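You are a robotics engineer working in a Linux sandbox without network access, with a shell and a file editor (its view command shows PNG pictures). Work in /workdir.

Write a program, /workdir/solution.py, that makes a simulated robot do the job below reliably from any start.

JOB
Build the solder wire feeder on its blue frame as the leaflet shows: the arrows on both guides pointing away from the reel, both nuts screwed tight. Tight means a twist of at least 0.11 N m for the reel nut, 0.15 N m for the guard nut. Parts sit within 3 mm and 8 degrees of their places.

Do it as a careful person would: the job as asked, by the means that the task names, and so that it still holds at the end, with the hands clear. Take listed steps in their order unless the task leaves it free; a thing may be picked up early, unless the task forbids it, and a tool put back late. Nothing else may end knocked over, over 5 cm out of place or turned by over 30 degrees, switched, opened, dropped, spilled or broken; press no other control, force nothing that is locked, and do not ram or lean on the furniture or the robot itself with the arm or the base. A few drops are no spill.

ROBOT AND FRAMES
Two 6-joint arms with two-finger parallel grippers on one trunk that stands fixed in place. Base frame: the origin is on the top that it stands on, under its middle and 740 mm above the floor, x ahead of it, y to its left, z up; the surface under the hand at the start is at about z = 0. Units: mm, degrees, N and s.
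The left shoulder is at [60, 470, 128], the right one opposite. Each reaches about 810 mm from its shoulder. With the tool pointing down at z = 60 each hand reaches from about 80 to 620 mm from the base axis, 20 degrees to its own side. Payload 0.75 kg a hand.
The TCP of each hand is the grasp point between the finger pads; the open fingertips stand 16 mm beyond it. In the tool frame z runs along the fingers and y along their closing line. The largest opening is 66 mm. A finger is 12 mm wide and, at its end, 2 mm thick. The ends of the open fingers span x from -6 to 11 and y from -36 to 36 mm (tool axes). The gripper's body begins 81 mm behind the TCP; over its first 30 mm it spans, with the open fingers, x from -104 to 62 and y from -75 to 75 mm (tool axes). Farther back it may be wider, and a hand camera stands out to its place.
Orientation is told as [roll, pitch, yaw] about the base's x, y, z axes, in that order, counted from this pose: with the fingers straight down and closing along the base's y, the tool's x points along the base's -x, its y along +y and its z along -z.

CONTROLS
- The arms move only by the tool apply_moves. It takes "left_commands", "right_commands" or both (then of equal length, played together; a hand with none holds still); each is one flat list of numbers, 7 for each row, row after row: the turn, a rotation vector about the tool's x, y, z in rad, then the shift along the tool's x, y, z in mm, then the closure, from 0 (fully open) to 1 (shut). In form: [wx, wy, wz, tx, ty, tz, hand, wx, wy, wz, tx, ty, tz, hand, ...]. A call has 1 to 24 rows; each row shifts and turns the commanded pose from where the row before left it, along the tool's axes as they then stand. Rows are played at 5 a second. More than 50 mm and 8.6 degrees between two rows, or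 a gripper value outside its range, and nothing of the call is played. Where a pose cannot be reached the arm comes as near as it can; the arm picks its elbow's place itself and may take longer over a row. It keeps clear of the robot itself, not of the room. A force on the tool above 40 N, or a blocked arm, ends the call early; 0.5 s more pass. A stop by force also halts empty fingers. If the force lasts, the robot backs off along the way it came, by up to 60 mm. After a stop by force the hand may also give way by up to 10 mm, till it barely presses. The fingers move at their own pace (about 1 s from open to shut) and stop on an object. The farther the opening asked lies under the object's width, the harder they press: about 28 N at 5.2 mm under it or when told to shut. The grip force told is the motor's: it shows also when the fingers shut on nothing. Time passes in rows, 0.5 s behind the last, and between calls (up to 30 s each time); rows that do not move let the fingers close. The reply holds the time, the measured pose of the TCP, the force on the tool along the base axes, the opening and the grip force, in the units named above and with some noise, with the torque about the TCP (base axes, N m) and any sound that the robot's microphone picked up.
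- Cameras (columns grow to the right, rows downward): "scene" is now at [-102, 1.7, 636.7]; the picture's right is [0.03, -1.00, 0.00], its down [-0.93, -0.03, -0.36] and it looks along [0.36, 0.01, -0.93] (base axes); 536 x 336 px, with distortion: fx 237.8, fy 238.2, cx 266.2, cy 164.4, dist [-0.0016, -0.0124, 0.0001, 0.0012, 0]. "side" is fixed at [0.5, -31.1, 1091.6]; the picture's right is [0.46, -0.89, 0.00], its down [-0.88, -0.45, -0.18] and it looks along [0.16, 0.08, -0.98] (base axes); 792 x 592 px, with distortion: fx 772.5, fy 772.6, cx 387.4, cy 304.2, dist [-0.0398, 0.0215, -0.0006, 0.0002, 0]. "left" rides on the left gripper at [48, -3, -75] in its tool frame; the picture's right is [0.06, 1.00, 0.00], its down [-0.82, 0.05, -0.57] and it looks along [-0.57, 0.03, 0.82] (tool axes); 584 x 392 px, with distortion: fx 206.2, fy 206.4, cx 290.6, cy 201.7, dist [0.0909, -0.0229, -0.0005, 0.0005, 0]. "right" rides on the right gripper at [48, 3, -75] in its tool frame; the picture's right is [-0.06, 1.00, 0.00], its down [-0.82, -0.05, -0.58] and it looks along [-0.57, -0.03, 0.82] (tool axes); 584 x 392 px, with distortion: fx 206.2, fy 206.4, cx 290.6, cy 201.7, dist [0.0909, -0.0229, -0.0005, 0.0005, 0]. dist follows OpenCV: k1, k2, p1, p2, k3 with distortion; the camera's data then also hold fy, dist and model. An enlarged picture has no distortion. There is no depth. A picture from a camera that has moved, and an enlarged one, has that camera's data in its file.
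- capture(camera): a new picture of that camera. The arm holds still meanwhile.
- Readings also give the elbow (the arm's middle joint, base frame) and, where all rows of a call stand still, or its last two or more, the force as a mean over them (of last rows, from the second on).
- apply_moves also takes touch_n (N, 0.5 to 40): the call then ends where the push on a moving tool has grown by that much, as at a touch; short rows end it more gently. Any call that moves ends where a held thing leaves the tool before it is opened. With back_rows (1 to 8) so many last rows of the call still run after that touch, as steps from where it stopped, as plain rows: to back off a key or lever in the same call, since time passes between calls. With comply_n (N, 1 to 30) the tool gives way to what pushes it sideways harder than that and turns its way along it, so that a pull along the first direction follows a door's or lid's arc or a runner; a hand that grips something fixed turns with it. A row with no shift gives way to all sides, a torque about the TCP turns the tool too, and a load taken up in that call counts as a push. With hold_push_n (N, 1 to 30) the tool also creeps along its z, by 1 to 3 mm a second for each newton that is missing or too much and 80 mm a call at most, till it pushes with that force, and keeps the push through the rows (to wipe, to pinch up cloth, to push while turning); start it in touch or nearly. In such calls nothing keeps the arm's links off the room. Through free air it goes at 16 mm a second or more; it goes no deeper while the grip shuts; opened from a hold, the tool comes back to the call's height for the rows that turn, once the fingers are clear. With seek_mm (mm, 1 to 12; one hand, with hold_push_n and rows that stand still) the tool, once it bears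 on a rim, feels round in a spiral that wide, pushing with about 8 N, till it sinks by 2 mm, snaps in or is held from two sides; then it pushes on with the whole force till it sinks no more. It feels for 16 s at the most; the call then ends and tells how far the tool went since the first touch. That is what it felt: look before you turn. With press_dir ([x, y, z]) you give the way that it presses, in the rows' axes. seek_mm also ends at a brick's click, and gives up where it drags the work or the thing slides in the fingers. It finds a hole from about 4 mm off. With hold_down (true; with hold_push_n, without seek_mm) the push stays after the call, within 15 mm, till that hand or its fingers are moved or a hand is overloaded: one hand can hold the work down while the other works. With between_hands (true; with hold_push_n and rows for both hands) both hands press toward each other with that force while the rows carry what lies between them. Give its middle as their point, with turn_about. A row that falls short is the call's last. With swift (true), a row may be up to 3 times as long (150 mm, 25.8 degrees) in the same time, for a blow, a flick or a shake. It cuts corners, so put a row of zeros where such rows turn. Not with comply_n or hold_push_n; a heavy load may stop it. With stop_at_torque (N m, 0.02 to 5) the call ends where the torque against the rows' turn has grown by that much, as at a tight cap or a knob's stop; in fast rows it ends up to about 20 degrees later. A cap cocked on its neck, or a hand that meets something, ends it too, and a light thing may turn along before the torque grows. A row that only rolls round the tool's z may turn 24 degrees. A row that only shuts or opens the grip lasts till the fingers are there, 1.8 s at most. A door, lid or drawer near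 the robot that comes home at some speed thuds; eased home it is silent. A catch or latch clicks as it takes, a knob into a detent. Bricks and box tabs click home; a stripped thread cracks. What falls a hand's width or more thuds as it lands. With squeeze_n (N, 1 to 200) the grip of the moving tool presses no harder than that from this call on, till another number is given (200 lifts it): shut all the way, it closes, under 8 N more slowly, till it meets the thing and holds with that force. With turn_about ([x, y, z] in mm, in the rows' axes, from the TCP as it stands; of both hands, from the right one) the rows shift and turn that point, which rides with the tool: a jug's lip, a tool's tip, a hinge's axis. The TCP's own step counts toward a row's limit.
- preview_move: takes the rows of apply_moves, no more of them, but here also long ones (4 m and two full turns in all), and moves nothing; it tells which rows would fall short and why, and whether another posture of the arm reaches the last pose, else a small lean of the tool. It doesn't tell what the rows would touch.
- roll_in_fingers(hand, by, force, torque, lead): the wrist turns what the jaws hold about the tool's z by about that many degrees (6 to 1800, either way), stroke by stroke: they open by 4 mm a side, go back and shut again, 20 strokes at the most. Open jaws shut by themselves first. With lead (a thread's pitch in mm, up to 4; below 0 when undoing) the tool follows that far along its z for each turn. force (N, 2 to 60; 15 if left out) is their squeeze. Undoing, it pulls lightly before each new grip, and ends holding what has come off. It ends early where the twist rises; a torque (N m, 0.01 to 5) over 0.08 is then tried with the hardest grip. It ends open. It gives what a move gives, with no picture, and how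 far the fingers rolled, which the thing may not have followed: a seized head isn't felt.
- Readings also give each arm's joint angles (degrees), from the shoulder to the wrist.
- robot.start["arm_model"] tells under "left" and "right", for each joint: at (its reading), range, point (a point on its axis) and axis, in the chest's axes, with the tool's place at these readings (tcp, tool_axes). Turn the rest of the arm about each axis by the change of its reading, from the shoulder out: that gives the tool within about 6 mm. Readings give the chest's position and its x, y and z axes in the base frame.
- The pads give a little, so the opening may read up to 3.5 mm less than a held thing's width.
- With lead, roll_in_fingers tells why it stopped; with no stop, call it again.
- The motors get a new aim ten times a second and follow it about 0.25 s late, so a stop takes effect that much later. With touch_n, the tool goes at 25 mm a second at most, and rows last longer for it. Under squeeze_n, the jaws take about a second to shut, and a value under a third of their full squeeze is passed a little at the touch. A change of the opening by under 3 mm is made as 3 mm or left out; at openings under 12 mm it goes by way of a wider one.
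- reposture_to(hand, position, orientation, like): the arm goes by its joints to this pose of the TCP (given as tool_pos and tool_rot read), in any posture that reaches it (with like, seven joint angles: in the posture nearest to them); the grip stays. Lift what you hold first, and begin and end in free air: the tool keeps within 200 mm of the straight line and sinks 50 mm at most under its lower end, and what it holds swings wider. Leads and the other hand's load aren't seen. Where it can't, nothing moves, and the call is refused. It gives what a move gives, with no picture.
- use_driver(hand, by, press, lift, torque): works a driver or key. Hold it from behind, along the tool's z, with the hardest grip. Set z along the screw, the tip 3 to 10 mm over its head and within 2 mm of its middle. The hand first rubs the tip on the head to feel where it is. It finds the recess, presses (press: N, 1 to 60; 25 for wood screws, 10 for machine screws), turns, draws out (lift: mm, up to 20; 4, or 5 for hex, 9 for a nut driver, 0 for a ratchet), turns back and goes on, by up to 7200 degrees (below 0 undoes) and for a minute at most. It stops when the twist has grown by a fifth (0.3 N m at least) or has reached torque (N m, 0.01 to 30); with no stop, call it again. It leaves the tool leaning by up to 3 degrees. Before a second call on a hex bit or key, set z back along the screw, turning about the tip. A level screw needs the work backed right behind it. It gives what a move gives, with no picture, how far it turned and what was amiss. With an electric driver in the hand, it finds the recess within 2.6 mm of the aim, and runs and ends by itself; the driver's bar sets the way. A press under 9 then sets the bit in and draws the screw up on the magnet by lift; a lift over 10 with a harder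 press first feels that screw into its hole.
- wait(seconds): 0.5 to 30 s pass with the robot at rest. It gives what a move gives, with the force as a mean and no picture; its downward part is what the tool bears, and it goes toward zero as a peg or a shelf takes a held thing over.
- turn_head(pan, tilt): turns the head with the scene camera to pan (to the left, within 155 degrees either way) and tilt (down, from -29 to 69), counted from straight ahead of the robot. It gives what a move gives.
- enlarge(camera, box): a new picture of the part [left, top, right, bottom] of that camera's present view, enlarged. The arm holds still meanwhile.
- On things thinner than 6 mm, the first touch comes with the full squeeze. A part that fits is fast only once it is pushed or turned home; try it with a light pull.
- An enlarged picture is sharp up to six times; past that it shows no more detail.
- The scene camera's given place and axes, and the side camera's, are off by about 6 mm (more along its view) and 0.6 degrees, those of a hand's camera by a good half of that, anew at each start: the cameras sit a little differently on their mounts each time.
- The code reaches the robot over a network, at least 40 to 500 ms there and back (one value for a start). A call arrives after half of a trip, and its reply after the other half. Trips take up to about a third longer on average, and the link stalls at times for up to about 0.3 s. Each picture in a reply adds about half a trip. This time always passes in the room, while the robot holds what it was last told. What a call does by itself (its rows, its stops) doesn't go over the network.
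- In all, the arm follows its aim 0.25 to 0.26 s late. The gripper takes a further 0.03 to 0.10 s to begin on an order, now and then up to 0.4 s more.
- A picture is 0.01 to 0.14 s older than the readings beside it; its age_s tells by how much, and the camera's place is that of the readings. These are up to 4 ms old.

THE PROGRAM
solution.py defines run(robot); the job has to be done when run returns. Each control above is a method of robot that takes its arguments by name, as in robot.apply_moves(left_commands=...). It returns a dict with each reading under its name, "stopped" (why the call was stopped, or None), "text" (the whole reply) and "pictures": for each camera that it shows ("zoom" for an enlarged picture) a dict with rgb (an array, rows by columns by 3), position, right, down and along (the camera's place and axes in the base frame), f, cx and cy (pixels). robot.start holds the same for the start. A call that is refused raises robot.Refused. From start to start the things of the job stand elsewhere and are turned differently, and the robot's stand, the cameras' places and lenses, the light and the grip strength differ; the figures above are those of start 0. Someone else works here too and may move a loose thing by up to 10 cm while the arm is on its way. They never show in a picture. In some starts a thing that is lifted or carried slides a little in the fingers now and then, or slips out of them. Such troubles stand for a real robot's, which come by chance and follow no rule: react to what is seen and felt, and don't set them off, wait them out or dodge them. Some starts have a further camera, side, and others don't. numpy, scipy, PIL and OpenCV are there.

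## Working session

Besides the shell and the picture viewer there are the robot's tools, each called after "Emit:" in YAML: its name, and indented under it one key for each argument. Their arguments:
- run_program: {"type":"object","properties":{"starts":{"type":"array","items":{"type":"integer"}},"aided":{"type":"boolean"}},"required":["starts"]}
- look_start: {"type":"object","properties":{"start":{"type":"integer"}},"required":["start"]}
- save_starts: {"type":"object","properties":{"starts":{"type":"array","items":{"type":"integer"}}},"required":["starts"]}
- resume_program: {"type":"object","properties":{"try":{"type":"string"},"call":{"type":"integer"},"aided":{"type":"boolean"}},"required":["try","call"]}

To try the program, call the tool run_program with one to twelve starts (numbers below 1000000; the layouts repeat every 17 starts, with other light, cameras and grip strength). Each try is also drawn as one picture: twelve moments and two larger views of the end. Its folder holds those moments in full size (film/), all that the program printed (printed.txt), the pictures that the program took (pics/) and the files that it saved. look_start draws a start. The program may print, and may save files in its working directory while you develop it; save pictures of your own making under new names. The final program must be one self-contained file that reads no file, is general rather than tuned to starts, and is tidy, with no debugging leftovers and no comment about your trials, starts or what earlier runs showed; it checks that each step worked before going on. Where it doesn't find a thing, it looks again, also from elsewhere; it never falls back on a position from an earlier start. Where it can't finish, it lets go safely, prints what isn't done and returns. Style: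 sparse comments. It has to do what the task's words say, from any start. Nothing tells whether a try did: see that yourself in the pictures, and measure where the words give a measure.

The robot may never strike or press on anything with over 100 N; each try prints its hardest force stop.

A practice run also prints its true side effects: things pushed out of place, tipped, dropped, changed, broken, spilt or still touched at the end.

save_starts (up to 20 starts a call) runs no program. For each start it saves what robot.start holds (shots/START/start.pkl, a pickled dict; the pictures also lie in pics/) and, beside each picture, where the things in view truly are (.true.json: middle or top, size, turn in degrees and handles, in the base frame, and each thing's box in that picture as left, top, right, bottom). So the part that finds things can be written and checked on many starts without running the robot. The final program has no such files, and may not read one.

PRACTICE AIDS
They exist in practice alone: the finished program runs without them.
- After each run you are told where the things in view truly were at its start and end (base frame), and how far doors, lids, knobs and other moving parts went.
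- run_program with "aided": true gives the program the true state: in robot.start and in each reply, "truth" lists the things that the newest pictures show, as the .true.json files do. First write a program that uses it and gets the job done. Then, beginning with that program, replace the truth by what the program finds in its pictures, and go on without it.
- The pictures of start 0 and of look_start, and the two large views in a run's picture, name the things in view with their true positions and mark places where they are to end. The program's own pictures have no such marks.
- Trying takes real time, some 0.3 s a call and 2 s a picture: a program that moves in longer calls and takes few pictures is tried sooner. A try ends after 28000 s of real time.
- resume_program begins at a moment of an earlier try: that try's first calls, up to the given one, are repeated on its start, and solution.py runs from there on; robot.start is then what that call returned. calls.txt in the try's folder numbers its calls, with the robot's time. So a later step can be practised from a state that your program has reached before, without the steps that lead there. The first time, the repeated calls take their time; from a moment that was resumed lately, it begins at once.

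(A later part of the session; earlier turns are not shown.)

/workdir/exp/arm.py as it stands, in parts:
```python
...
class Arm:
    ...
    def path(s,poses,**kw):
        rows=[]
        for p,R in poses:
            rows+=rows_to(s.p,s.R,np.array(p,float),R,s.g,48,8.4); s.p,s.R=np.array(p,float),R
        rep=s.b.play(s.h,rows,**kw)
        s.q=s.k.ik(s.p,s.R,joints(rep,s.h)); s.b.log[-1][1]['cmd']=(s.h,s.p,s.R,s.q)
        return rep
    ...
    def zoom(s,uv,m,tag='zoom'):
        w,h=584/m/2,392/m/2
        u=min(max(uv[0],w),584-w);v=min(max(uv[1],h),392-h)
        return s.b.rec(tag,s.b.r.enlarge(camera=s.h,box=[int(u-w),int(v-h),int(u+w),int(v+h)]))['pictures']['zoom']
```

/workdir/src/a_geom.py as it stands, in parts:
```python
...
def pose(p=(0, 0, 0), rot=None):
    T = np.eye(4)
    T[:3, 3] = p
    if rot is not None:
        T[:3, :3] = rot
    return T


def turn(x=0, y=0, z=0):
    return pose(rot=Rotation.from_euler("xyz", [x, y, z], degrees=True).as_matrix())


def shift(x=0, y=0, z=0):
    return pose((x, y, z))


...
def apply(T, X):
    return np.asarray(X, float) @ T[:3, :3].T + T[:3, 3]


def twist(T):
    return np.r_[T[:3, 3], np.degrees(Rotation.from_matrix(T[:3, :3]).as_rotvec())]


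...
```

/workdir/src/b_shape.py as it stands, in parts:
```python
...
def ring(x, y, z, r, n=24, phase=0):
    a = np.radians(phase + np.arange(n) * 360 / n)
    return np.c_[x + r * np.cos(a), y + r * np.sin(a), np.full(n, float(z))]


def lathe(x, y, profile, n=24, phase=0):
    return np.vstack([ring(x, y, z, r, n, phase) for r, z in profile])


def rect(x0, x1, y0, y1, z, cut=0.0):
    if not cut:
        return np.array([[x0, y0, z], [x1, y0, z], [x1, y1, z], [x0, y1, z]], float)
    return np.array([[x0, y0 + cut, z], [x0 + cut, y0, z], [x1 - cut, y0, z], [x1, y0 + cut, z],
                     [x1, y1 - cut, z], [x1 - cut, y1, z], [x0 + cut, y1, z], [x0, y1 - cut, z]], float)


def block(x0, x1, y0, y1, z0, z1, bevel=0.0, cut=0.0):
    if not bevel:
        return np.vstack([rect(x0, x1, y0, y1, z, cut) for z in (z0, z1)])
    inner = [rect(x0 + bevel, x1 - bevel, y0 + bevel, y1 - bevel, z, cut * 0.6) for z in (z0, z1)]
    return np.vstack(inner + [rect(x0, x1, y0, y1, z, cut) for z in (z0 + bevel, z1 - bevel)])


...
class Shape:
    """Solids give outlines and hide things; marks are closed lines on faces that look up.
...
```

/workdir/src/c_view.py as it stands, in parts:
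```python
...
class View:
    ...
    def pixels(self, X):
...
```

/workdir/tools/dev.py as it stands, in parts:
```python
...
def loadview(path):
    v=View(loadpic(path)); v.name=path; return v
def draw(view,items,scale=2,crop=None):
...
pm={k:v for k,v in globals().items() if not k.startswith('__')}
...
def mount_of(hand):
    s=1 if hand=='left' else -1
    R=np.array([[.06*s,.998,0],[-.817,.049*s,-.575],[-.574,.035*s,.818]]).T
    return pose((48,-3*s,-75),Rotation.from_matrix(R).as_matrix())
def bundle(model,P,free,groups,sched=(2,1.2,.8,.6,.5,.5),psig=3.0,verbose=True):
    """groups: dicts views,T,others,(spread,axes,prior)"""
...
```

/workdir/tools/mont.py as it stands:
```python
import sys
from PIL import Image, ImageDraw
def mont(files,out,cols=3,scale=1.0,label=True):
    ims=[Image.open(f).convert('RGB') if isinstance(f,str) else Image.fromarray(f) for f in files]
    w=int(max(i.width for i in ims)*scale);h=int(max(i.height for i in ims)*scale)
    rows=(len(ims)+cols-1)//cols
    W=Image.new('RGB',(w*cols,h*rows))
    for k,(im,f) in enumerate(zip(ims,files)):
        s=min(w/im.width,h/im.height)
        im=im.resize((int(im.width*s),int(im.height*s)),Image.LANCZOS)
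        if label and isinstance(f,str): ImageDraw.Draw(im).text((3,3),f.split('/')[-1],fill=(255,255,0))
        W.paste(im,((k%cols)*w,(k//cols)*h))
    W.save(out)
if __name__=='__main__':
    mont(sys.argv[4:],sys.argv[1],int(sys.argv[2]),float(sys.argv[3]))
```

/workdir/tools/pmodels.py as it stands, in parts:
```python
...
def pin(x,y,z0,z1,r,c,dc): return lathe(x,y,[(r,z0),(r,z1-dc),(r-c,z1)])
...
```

View /tmp/a.png

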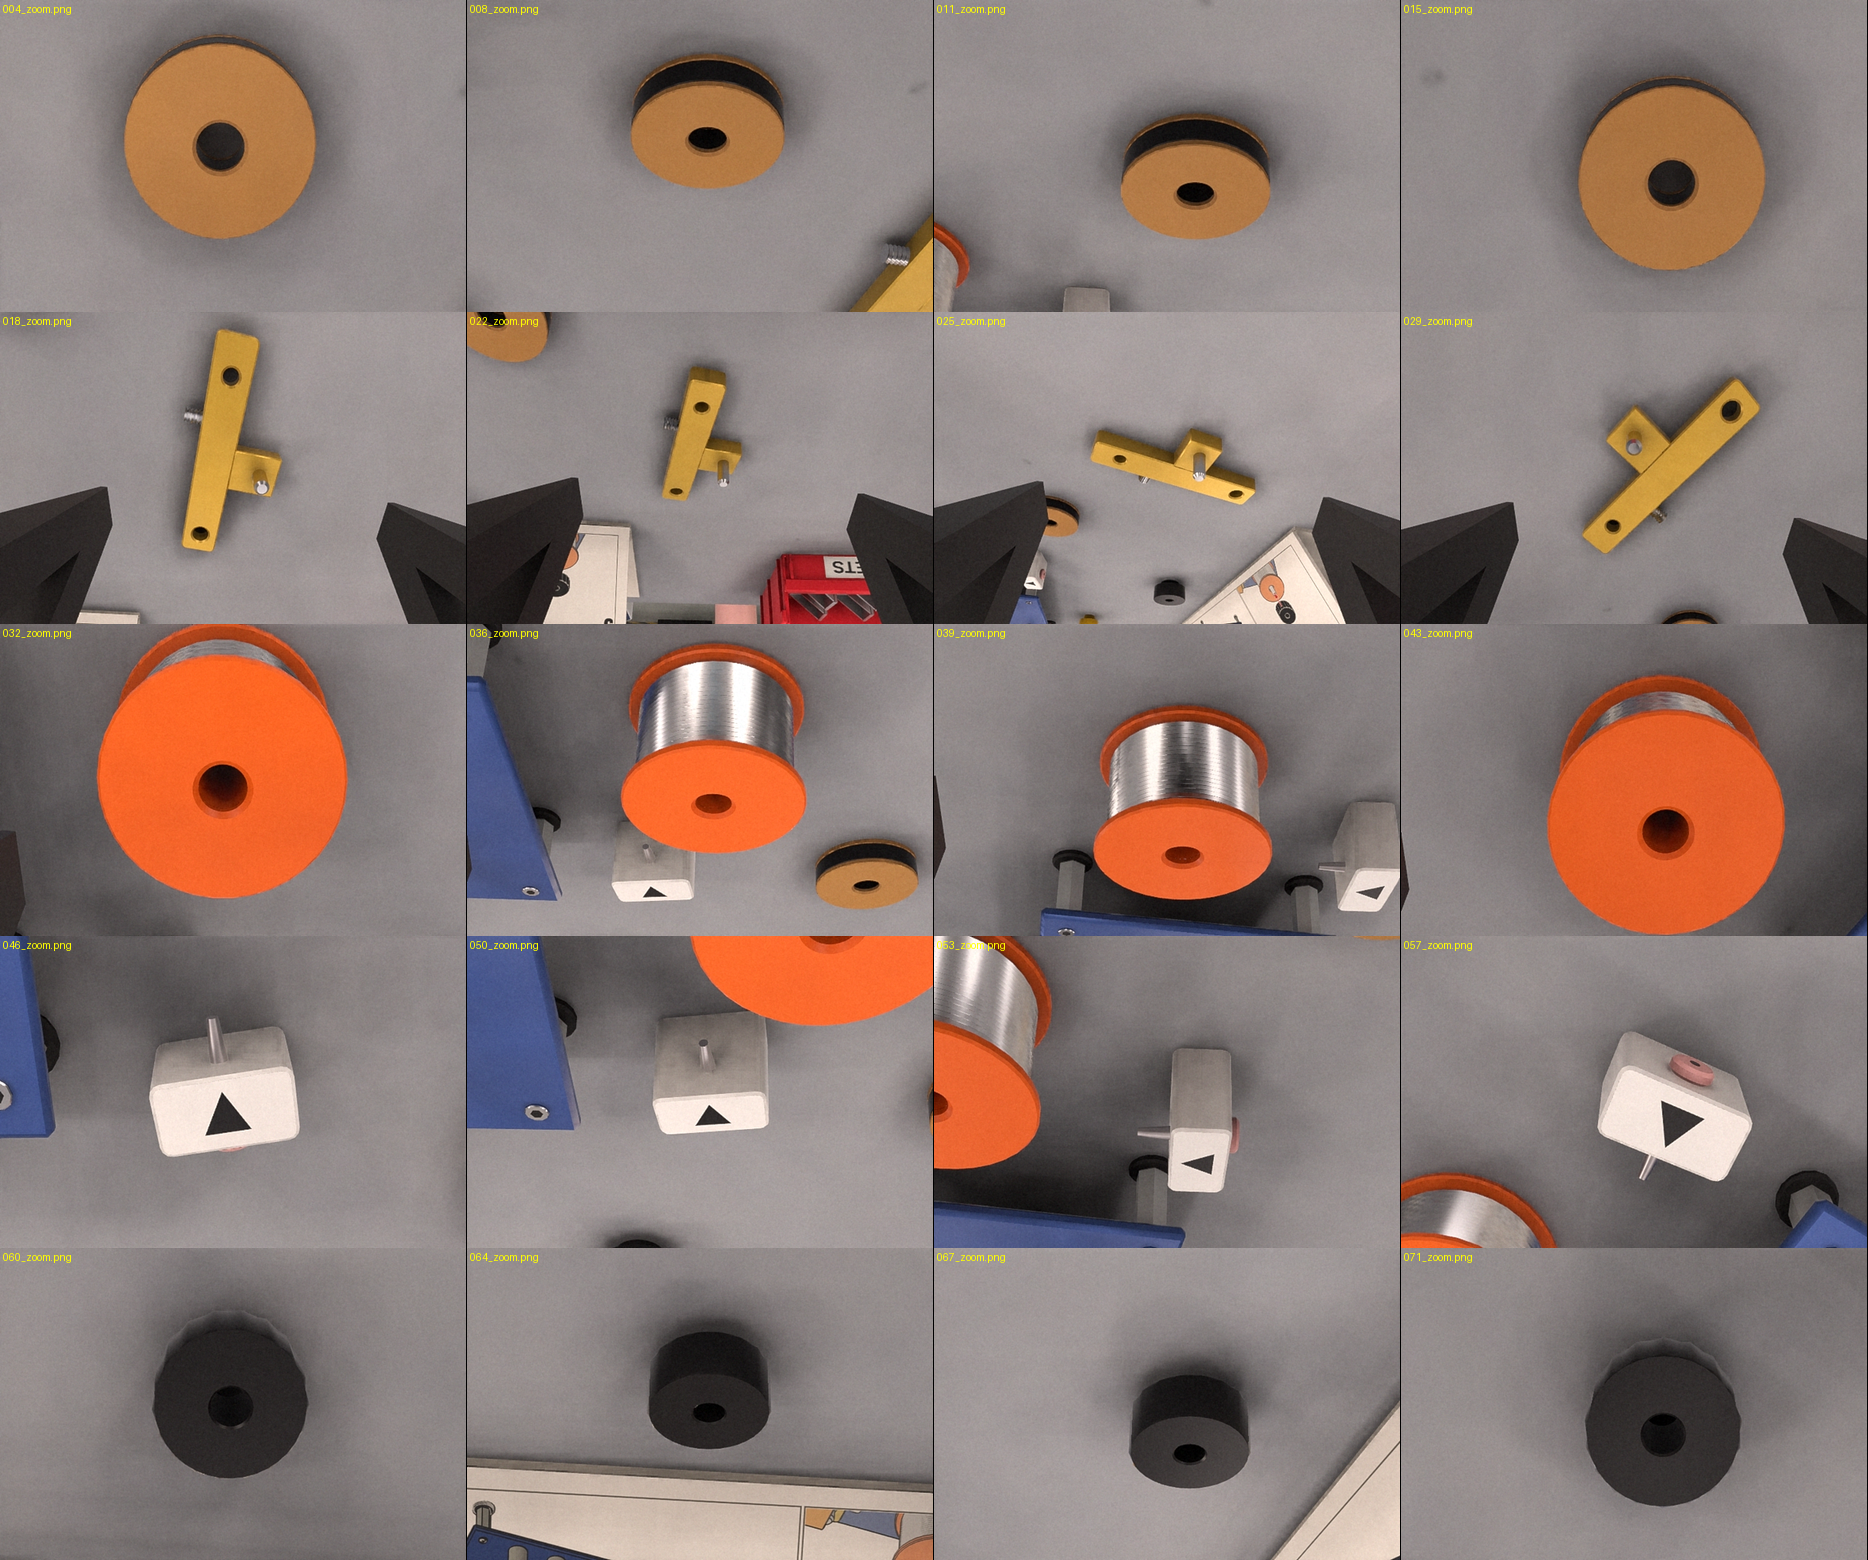

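View /tmp/b.png

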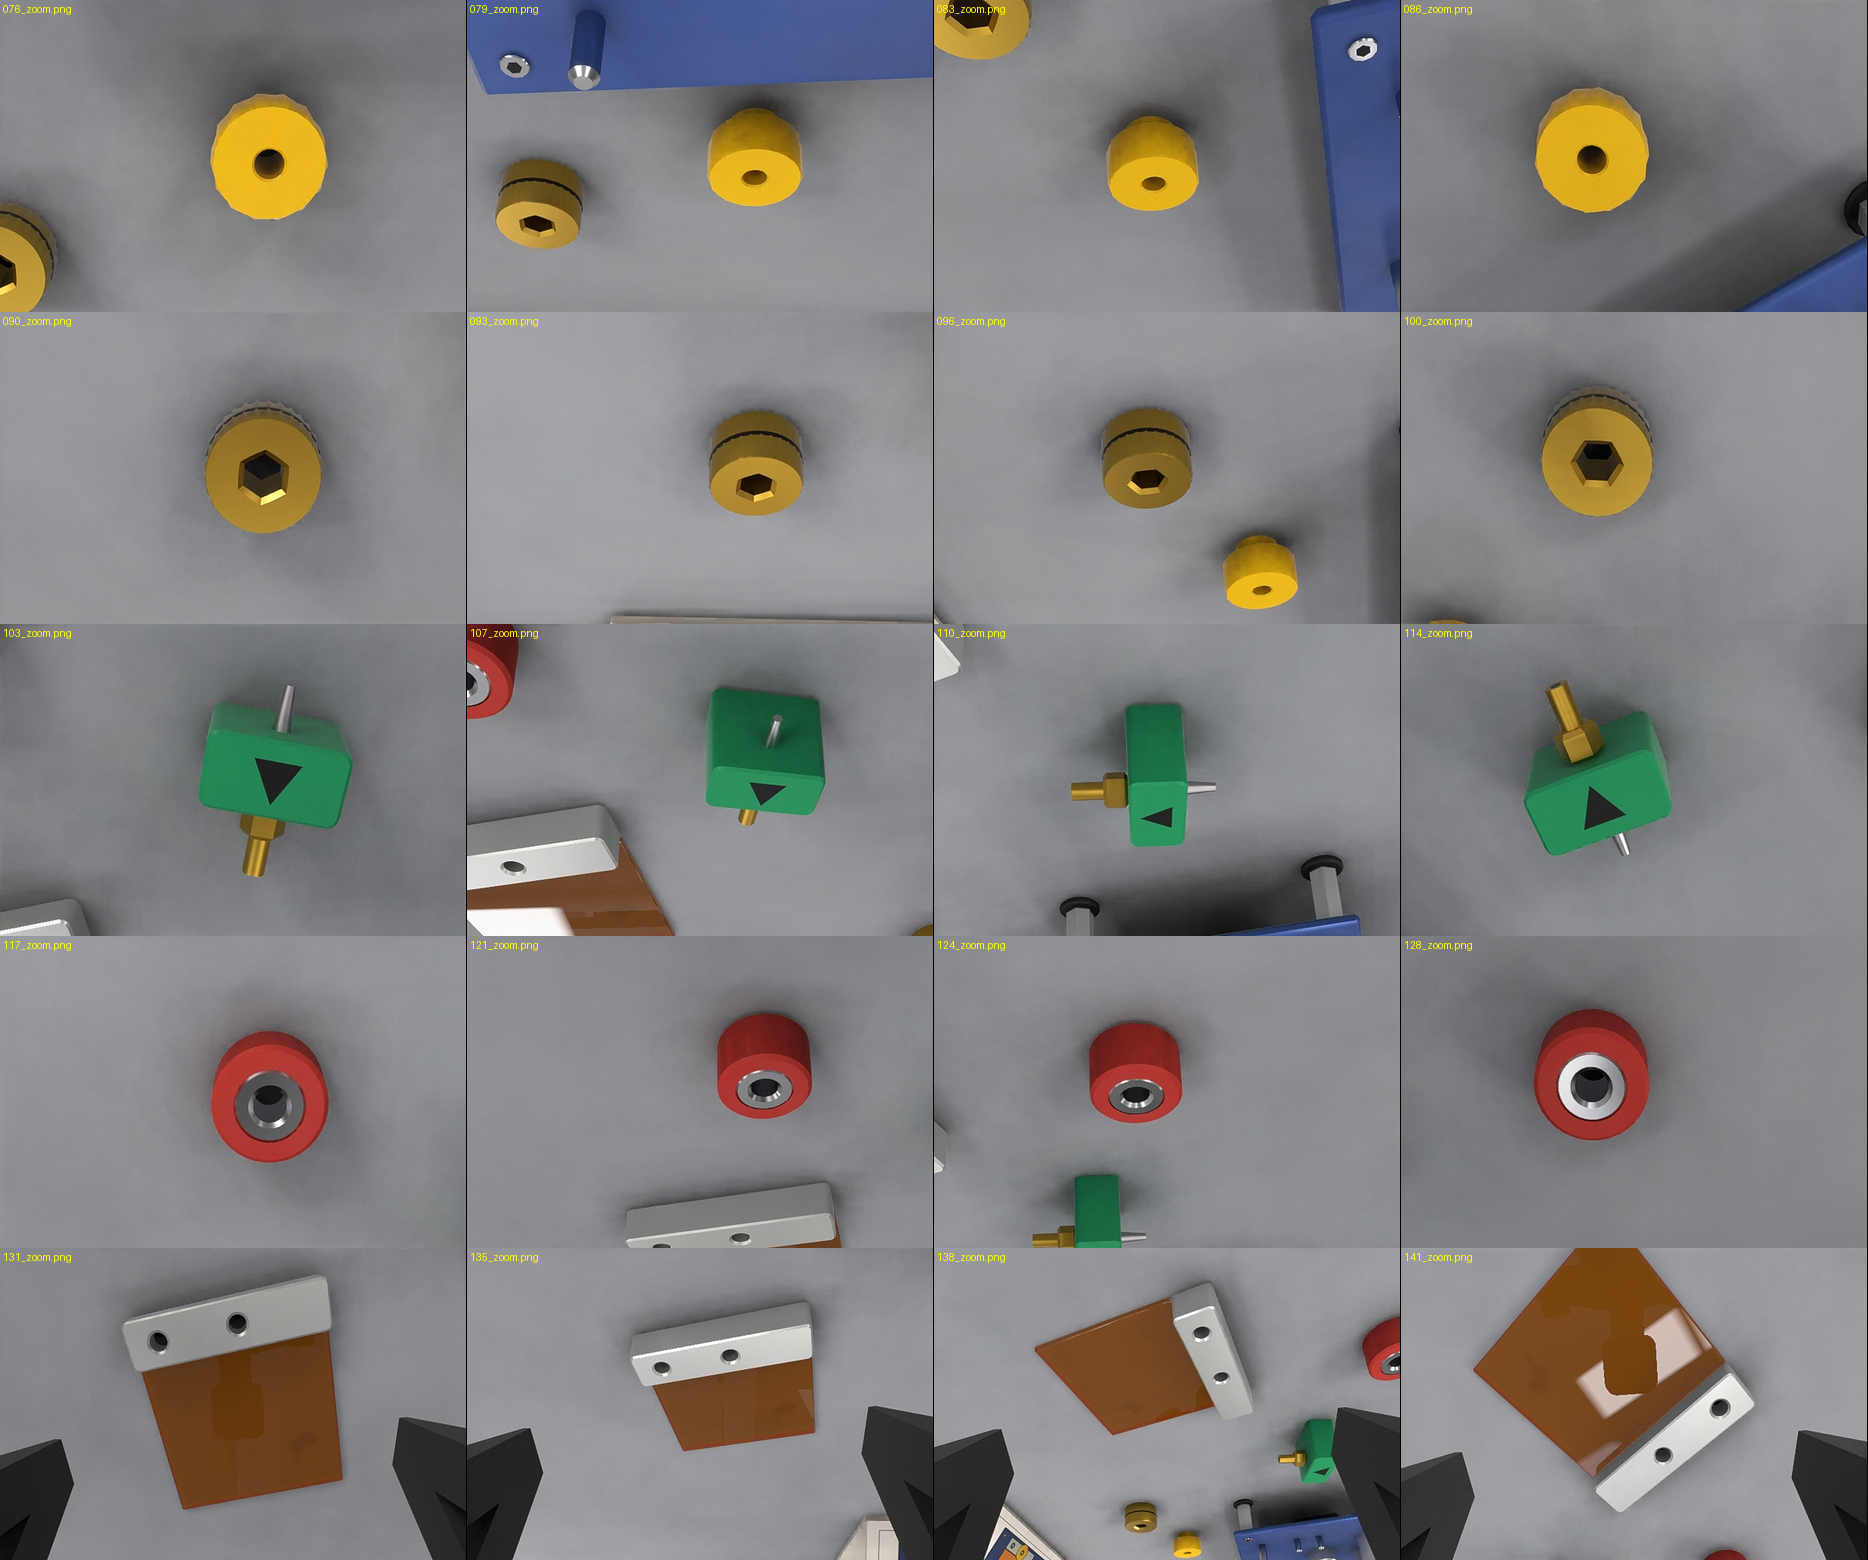

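View /tmp/c.png

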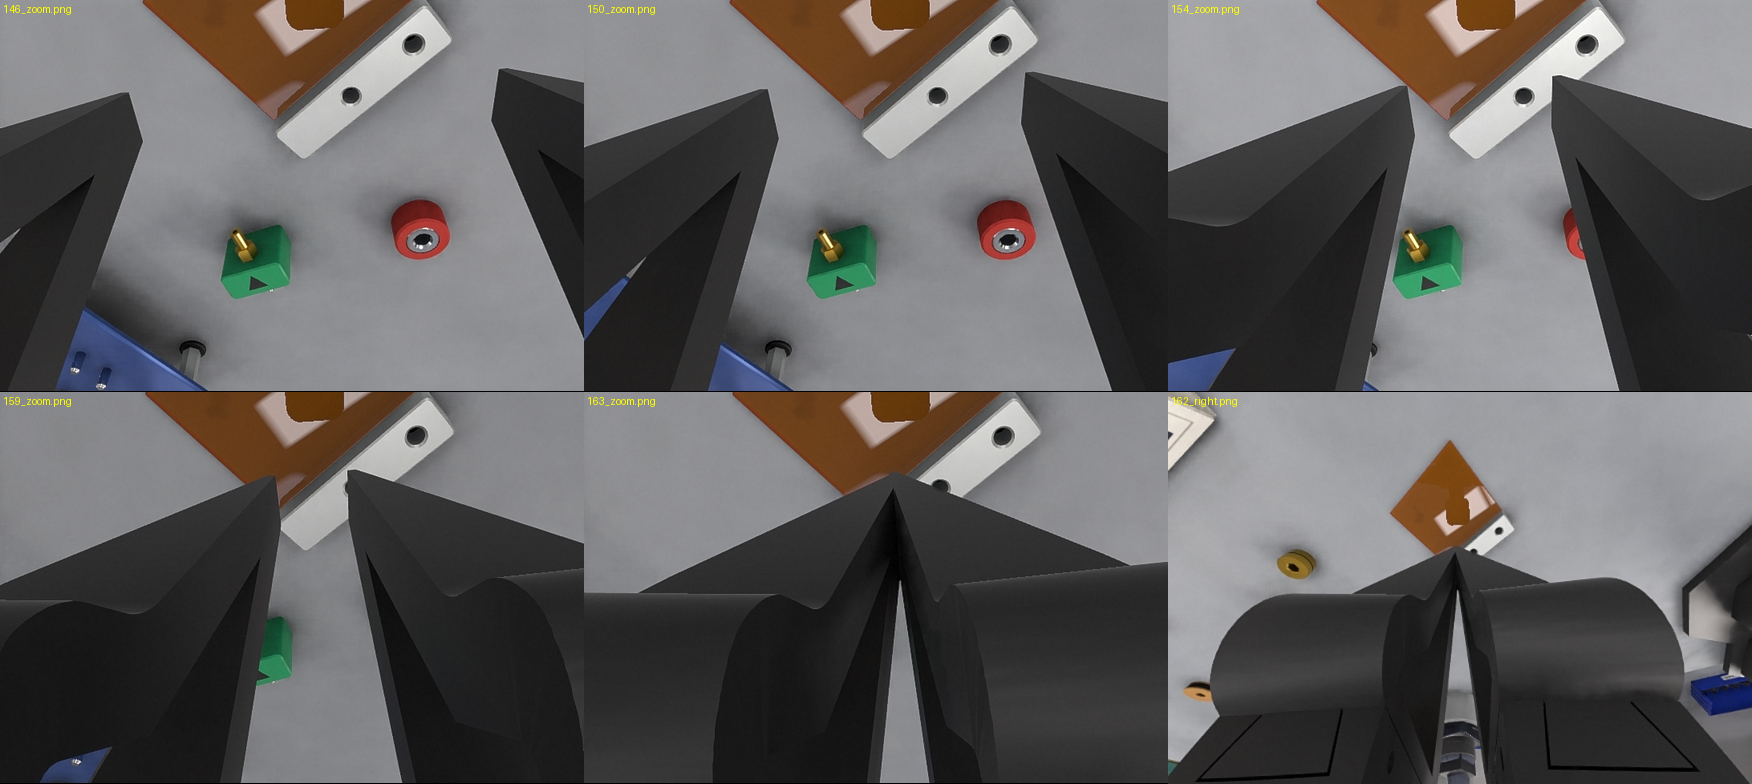

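```bash
cd /workdir; cat >> tools/pmodels.py <<'EOF'
def bore(x,y,z,r,c,d,n=24,ph=0,w=(1,.5)): return [(ring(x,y,z-d,r,n,ph),w[0]),(ring(x,y,z,r+c,n,ph),w[1])]
PM={}
def reg(name,off,fixed,**P):
    def deco(fn):
        def model(Q):
            globals().update(Q); return fn()
        PM[name]=dict(model=model,P=P,off=off,fixed=fixed)
    return deco
@reg('cork brake disc',(0,0),['R','h'],R=21,h=11,b=.5,t=1.3,t0=1.3,r=5.3,d=.8)
def _(): return [(lathe(0,0,[(R,0),(R,h-b),(R-b,h)],32),1)],[(ring(0,0,h-t,R+.03,32),1),(ring(0,0,t0,R+.03,32),.5),(ring(0,0,h-d,r),1)]
@reg('wire reel',(0,0),['R'],R=27,h=36,t=2.5,b=.5,rc=23,r=5.3,c=1.2,d=1.2)
def _(): return [(lathe(0,0,[(R,h-t),(R,h-b),(R-b,h)],32),1),(lathe(0,0,[(R-b,0),(R,b),(R,t)],32),1),(lathe(0,0,[(rc,t),(rc,h-t)],32),1)],bore(0,0,h,r,c,d)
@reg('pinch roller',(0,0),['R'],R=13,h=16,b=.8,rb=7.7,zb=0.,r=3.3,c=1.2,d=1.2)
def _(): return [(lathe(0,0,[(R-b,0),(R,b),(R,h-b),(R-b,h)],32),1)],[(ring(0,0,h+zb+.0,rb),1)]+bore(0,0,h,r,c,d)
@reg('drive roller',(0,0),['h'],R=12.9,h=16,b=.6,r=4.9,c=1.4,d=1.4,g=8,rt=12.4)
def _(): return [(lathe(0,0,[(R-b,0),(R,b),(R,h-b),(R-b,h)],32),1)],bore(0,0,h,r,c,d,6)+[(ring(0,0,h,rt,32),.3)]
@reg('reel nut',(0,0),['h','R'],R=16.8,h=20,b=.8,z0=6,rc=10,r=4.3,c=.7,d=.7,rt=15.8)
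def _(): return [(lathe(0,0,[(R-b,z0),(R,z0+b),(R,h-b),(R-b,h)],32),1),(lathe(0,0,[(rc,0),(rc,z0)]),1)],[(ring(0,0,h-d,r),1),(ring(0,0,h,rt,32),.3)]
@reg('guard nut',(0,0),['h','R'],R=12.8,h=19,b=.8,z0=6,rc=8,r=3.3,c=.7,d=.7,rt=12)
def _(): return [(lathe(0,0,[(R-b,z0),(R,z0+b),(R,h-b),(R-b,h)],32),1),(lathe(0,0,[(rc,0),(rc,z0)]),1)],[(ring(0,0,h-d,r),1),(ring(0,0,h,rt,32),.3)]
@reg('pinch lever',(0,-7.5),['L'],L=52,W=8,h=11,b=.7,cut=1.2,h1=-43,h2=35,r1=4.3,r2=3.3,c=1,d=1,bx0=-15,bx1=5,by=-31.4,bh=10,px=-5,py=-23.4,pt=26,pr=3,sx=17,sy=17,sz=6,sr=3.5,pc=1.1,pd=1.6)
def _(): return [(block(-L,L,-W,W,0,h,b,cut),1),(block(bx0,bx1,by,-W+1,0,bh,b,cut),1),(pin(px,py,bh,pt,pr,pc,pd),1),(apply(turn(z=90),rod(W,sy,-sx,sz,sr,sr)),.5)],bore(h1,0,h,r1,c,d)+bore(h2,0,h,r2,c,d)+[(ring(px,py,pt,pr-pc),.5)]
def guide():
    return (block(-T,T,-W,W,0,h,b,cut),1),[(np.array([[a0,-aw+ay,h+az],[a1,ay,h+az],[a0,aw+ay,h+az]]),2),(rect(-T+e,T-e,-W+e,W-e,h,cut*.6),.5)]
@reg('inlet guide',(4,0),['W'],T=8,W=15,h=28,b=.8,cut=1.6,a0=-4,a1=4.5,aw=4.7,ay=0,az=0.1,e=.5,ty=0,tz=18,t1=18,tr0=1.8,tr1=1.1,e1=-10,er=4.5)
def _(): B,M=guide(); return [B,(rod(T,t1,ty,tz,tr0,tr1),.5),(rod(e1,-T,ty,tz,er,er),.5)],M
@reg('outlet guide',(2.5,0),['W'],T=8,W=15,h=28,b=.8,cut=1.6,a0=-4,a1=4.5,aw=4.7,ay=0,az=0.1,e=.5,ty=0,tz=18,t1=-18,tr0=1.8,tr1=1.1,n1=14,nr=4.4,n2=23,n2r=2.3)
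def _(): B,M=guide(); return [B,(rod(t1,-T,ty,tz,tr1,tr0),.5),(rod(T,n1,ty,tz,nr,nr),.5),(rod(n1,n2,ty,tz,n2r,n2r),.5)],M
@reg('roller guard',(0,33.5),['L'],L=38,W=9,h=14,b=.7,cut=1.5,h1=0,h2=30,hy=0,r=3.3,c=1,d=1,x0=-36,x1=36,y1=76,ph=3,e=.5,p0=0)
def _(): return [(block(-L,L,-W,W,0,h,b,cut),1),(block(x0,x1,W,y1,p0,ph),1)],bore(h1,hy,h,r,c,d)+bore(h2,hy,h,r,c,d)+[(rect(-L+e,L-e,-W+e,W-e,h,cut*.6),.5)]
EOF
cat > /tmp/t3.py <<'EOF'
exec(open('/workdir/tools/dev.py').read())
tr={t['name']:t for t in json.load(open('shots/4/pics/000_scene.true.json'))['things']}
L=pickle.load(open('runs/005_start4/log.pkl','rb'))
tags=[t for t,d in L if 'zoom' in d['pictures']]
files=sorted(glob.glob('runs/005_start4/pics/*zoom.png'))
fin=Shape([(np.array([[x,s*y,z] for x,y,z in [(-8,31,17),(12,31,17),(-8,39,17),(12,39,17),(-16,31,-65),(24,31,-65),(-16,65,-65),(28,65,-65)]]),1) for s in (-1,1)])
out={};ims=[]
for name,m in pm['PM'].items():
    sh=Shape(*m['model'](m['P'])); t=tr[name]
    T0=shift(*t['centre'][:2],0)@turn(z=t['yaw'])@shift(-m['off'][0],-m['off'][1],0)
    groups=[]
    for tag,fn in zip(tags,files):
        if tag!=name: continue
        v=loadview(fn); hand='left' if int(os.path.basename(fn)[:3])<73 else 'right'
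        oth=[(fin,v.pose@inv(mount_of(hand)),1.5)]
        T1=shift(0,0,-5 if hand=='left' else 0)@T0
        best=None
        for d in itertools.product((-10,-5,0,5,10),(-10,-5,0,5,10)):
            S=shift(*d)@T1
            f=Fit(sh,[v],S,[8,8,4,1.5,1.5,3],others=oth,reach=(4,2,1))
            if best is None or f.score>best.score: best=f
        if name=='drive roller':
            for a in range(0,60,10):
                f=Fit(sh,[v],best.pose@turn(z=a),[8,8,4,1.5,1.5,8],others=oth,reach=(2,1))
                if f.score>best.score: best=f
        groups.append(dict(views=[v],T=best.pose,others=oth,spread=[10,10,10,2,2,5]))
    print(name)
    P=bundle(m['model'],m['P'],[k for k in m['P'] if k not in m['fixed']],groups,sched=(1.5,1.2,1,.8,.6,.5,.4,.4),psig=1.0)
    print('   ',[twist(g['T']@inv(T0))[3:].round(1).tolist() for g in groups])
    out[name]=(P,[(g['views'][0].name,g['T']) for g in groups])
    sh=Shape(*m['model'](P))
    for g in groups[1:]:
        v=g['views'][0];c=v.pixels(apply(g['T'],sh.points)); lo,hi=c.min(0),c.max(0); mid=(lo+hi)/2; r=(hi-lo).max()/2+8
        im=draw(v,[(sh,g['T'],g['others'])],2,(max(0,mid[0]-r),max(0,mid[1]-r),mid[0]+r,mid[1]+r))
        ims.append(cv2.resize(im,(330,330),interpolation=cv2.INTER_AREA))
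mont(ims,'/tmp/a.png',6)
pickle.dump(out,open('exp/parts1.pkl','wb'))
EOF
python3 /tmp/t3.py
```

```text
cork brake disc
b=1.83(0.17) t=2.76(0.07) t0=0.06(0.07) r=5.30(1.00) d=0.80(1.00)
    [[-1.6, 0.0, -5.8], [-0.9, 2.9, 1.6], [0.7, 0.2, 1.0], [-1.3, 0.8, 0.5]]
wire reel
h=35.48(0.12) t=2.98(0.08) b=-0.42(0.06) rc=24.02(0.06) r=5.30(1.00) c=1.20(1.00) d=1.20(1.00)
    [[-1.4, -3.5, 2.3], [-0.5, 2.2, -0.9], [-2.9, -0.1, 2.4], [-0.8, 1.0, -0.6]]
pinch roller
h=16.06(0.24) b=1.02(0.14) rb=7.47(0.03) zb=0.02(0.11) r=3.44(0.71) c=1.34(0.71) d=1.20(1.00)
    [[0.9, -2.9, -2.1], [0.8, 1.5, -1.3], [-1.0, -1.6, -1.5], [0.5, -2.8, -0.6]]
drive roller
R=12.74(0.13) b=0.42(0.11) r=4.87(0.71) c=1.37(0.71) d=1.40(1.00) g=8.00(1.00) rt=12.57(0.15)
    [[-0.6, -6.8, -2.4], [2.6, -2.0, 0.4], [-0.9, -2.2, -0.5], [3.3, 1.7, -0.8]]
reel nut
b=0.11(0.10) z0=5.81(0.15) rc=10.40(0.15) r=4.30(1.00) c=0.70(1.00) d=0.70(1.00) rt=16.76(0.05)
    [[-3.0, -4.0, -0.6], [-1.3, 0.9, -0.6], [-1.1, 0.0, -2.2], [-2.8, 1.8, -2.4]]
guard nut
b=0.81(0.14) z0=6.62(0.20) rc=7.18(0.14) r=3.30(1.00) c=0.70(1.00) d=0.70(1.00) rt=12.39(0.06)
    [[1.7, -4.4, -1.4], [2.4, -3.2, 2.3], [1.0, -2.1, 2.0], [1.9, -2.3, 3.9]]
pinch lever
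W=7.64(0.34) h=10.11(0.35) b=0.07(0.43) cut=-0.77(0.36) h1=-43.00(1.00) h2=35.00(1.00) r1=4.30(1.00) r2=3.30(1.00) c=1.00(1.00) d=1.00(1.00) bx0=-13.43(0.32) bx1=5.60(0.38) by=-31.06(0.18) bh=9.65(0.36) px=-3.98(0.19) py=-22.26(0.20) pt=25.66(0.30) pr=3.47(0.06) sx=16.84(0.20) sy=16.55(0.25) sz=5.64(0.36) sr=2.46(0.14) pc=1.22(0.14) pd=1.36(0.38)
    [[-8.2, 7.1, 0.8], [-2.0, 1.5, -0.0], [-1.2, -0.1, -0.2], [-5.1, -0.3, 0.5]]
inlet guide
T=8.03(0.02) h=26.95(0.14) b=0.14(0.04) cut=2.45(0.13) a0=-3.95(0.04) a1=4.84(0.09) aw=4.91(0.05) ay=-0.01(0.03) az=0.71(0.05) e=0.04(0.03) ty=0.23(0.07) tz=16.42(0.19) t1=17.70(0.29) tr0=1.08(0.12) tr1=0.68(0.11) e1=-8.96(0.13) er=5.27(0.28)
    [[-1.5, 0.8, 0.8], [-0.6, 0.7, 0.9], [-1.7, 0.1, 0.7], [-0.8, 0.6, 1.0]]
outlet guide
T=8.00(0.03) h=27.19(0.13) b=0.11(0.05) cut=2.75(0.15) a0=-4.00(0.04) a1=4.91(0.09) aw=4.96(0.05) ay=-0.02(0.04) az=0.77(0.06) e=-0.01(0.04) ty=0.02(0.04) tz=17.78(0.13) t1=-17.53(0.33) tr0=1.11(0.10) tr1=0.64(0.09) n1=13.97(0.12) nr=5.02(0.07) n2=23.99(0.12) n2r=2.53(0.05)
    [[0.5, -3.0, -1.4], [2.5, -2.0, 0.1], [0.5, -1.7, -1.6], [0.6, -2.4, -1.3]]
roller guard
W=9.04(0.02) h=14.52(0.13) b=0.86(0.08) cut=1.85(0.10) h1=-3.46(0.11) h2=26.79(0.11) hy=-0.18(0.08) r=3.00(0.71) c=0.70(0.71) d=1.00(1.00) x0=-38.36(0.08) x1=38.19(0.07) y1=76.35(0.12) ph=2.56(0.16) e=0.45(0.03) p0=0.84(0.18)
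    [[0.1, -3.0, -0.8], [2.3, -2.1, 0.8], [-1.7, -1.4, -1.4], [-0.1, -3.5, -0.9]]
```

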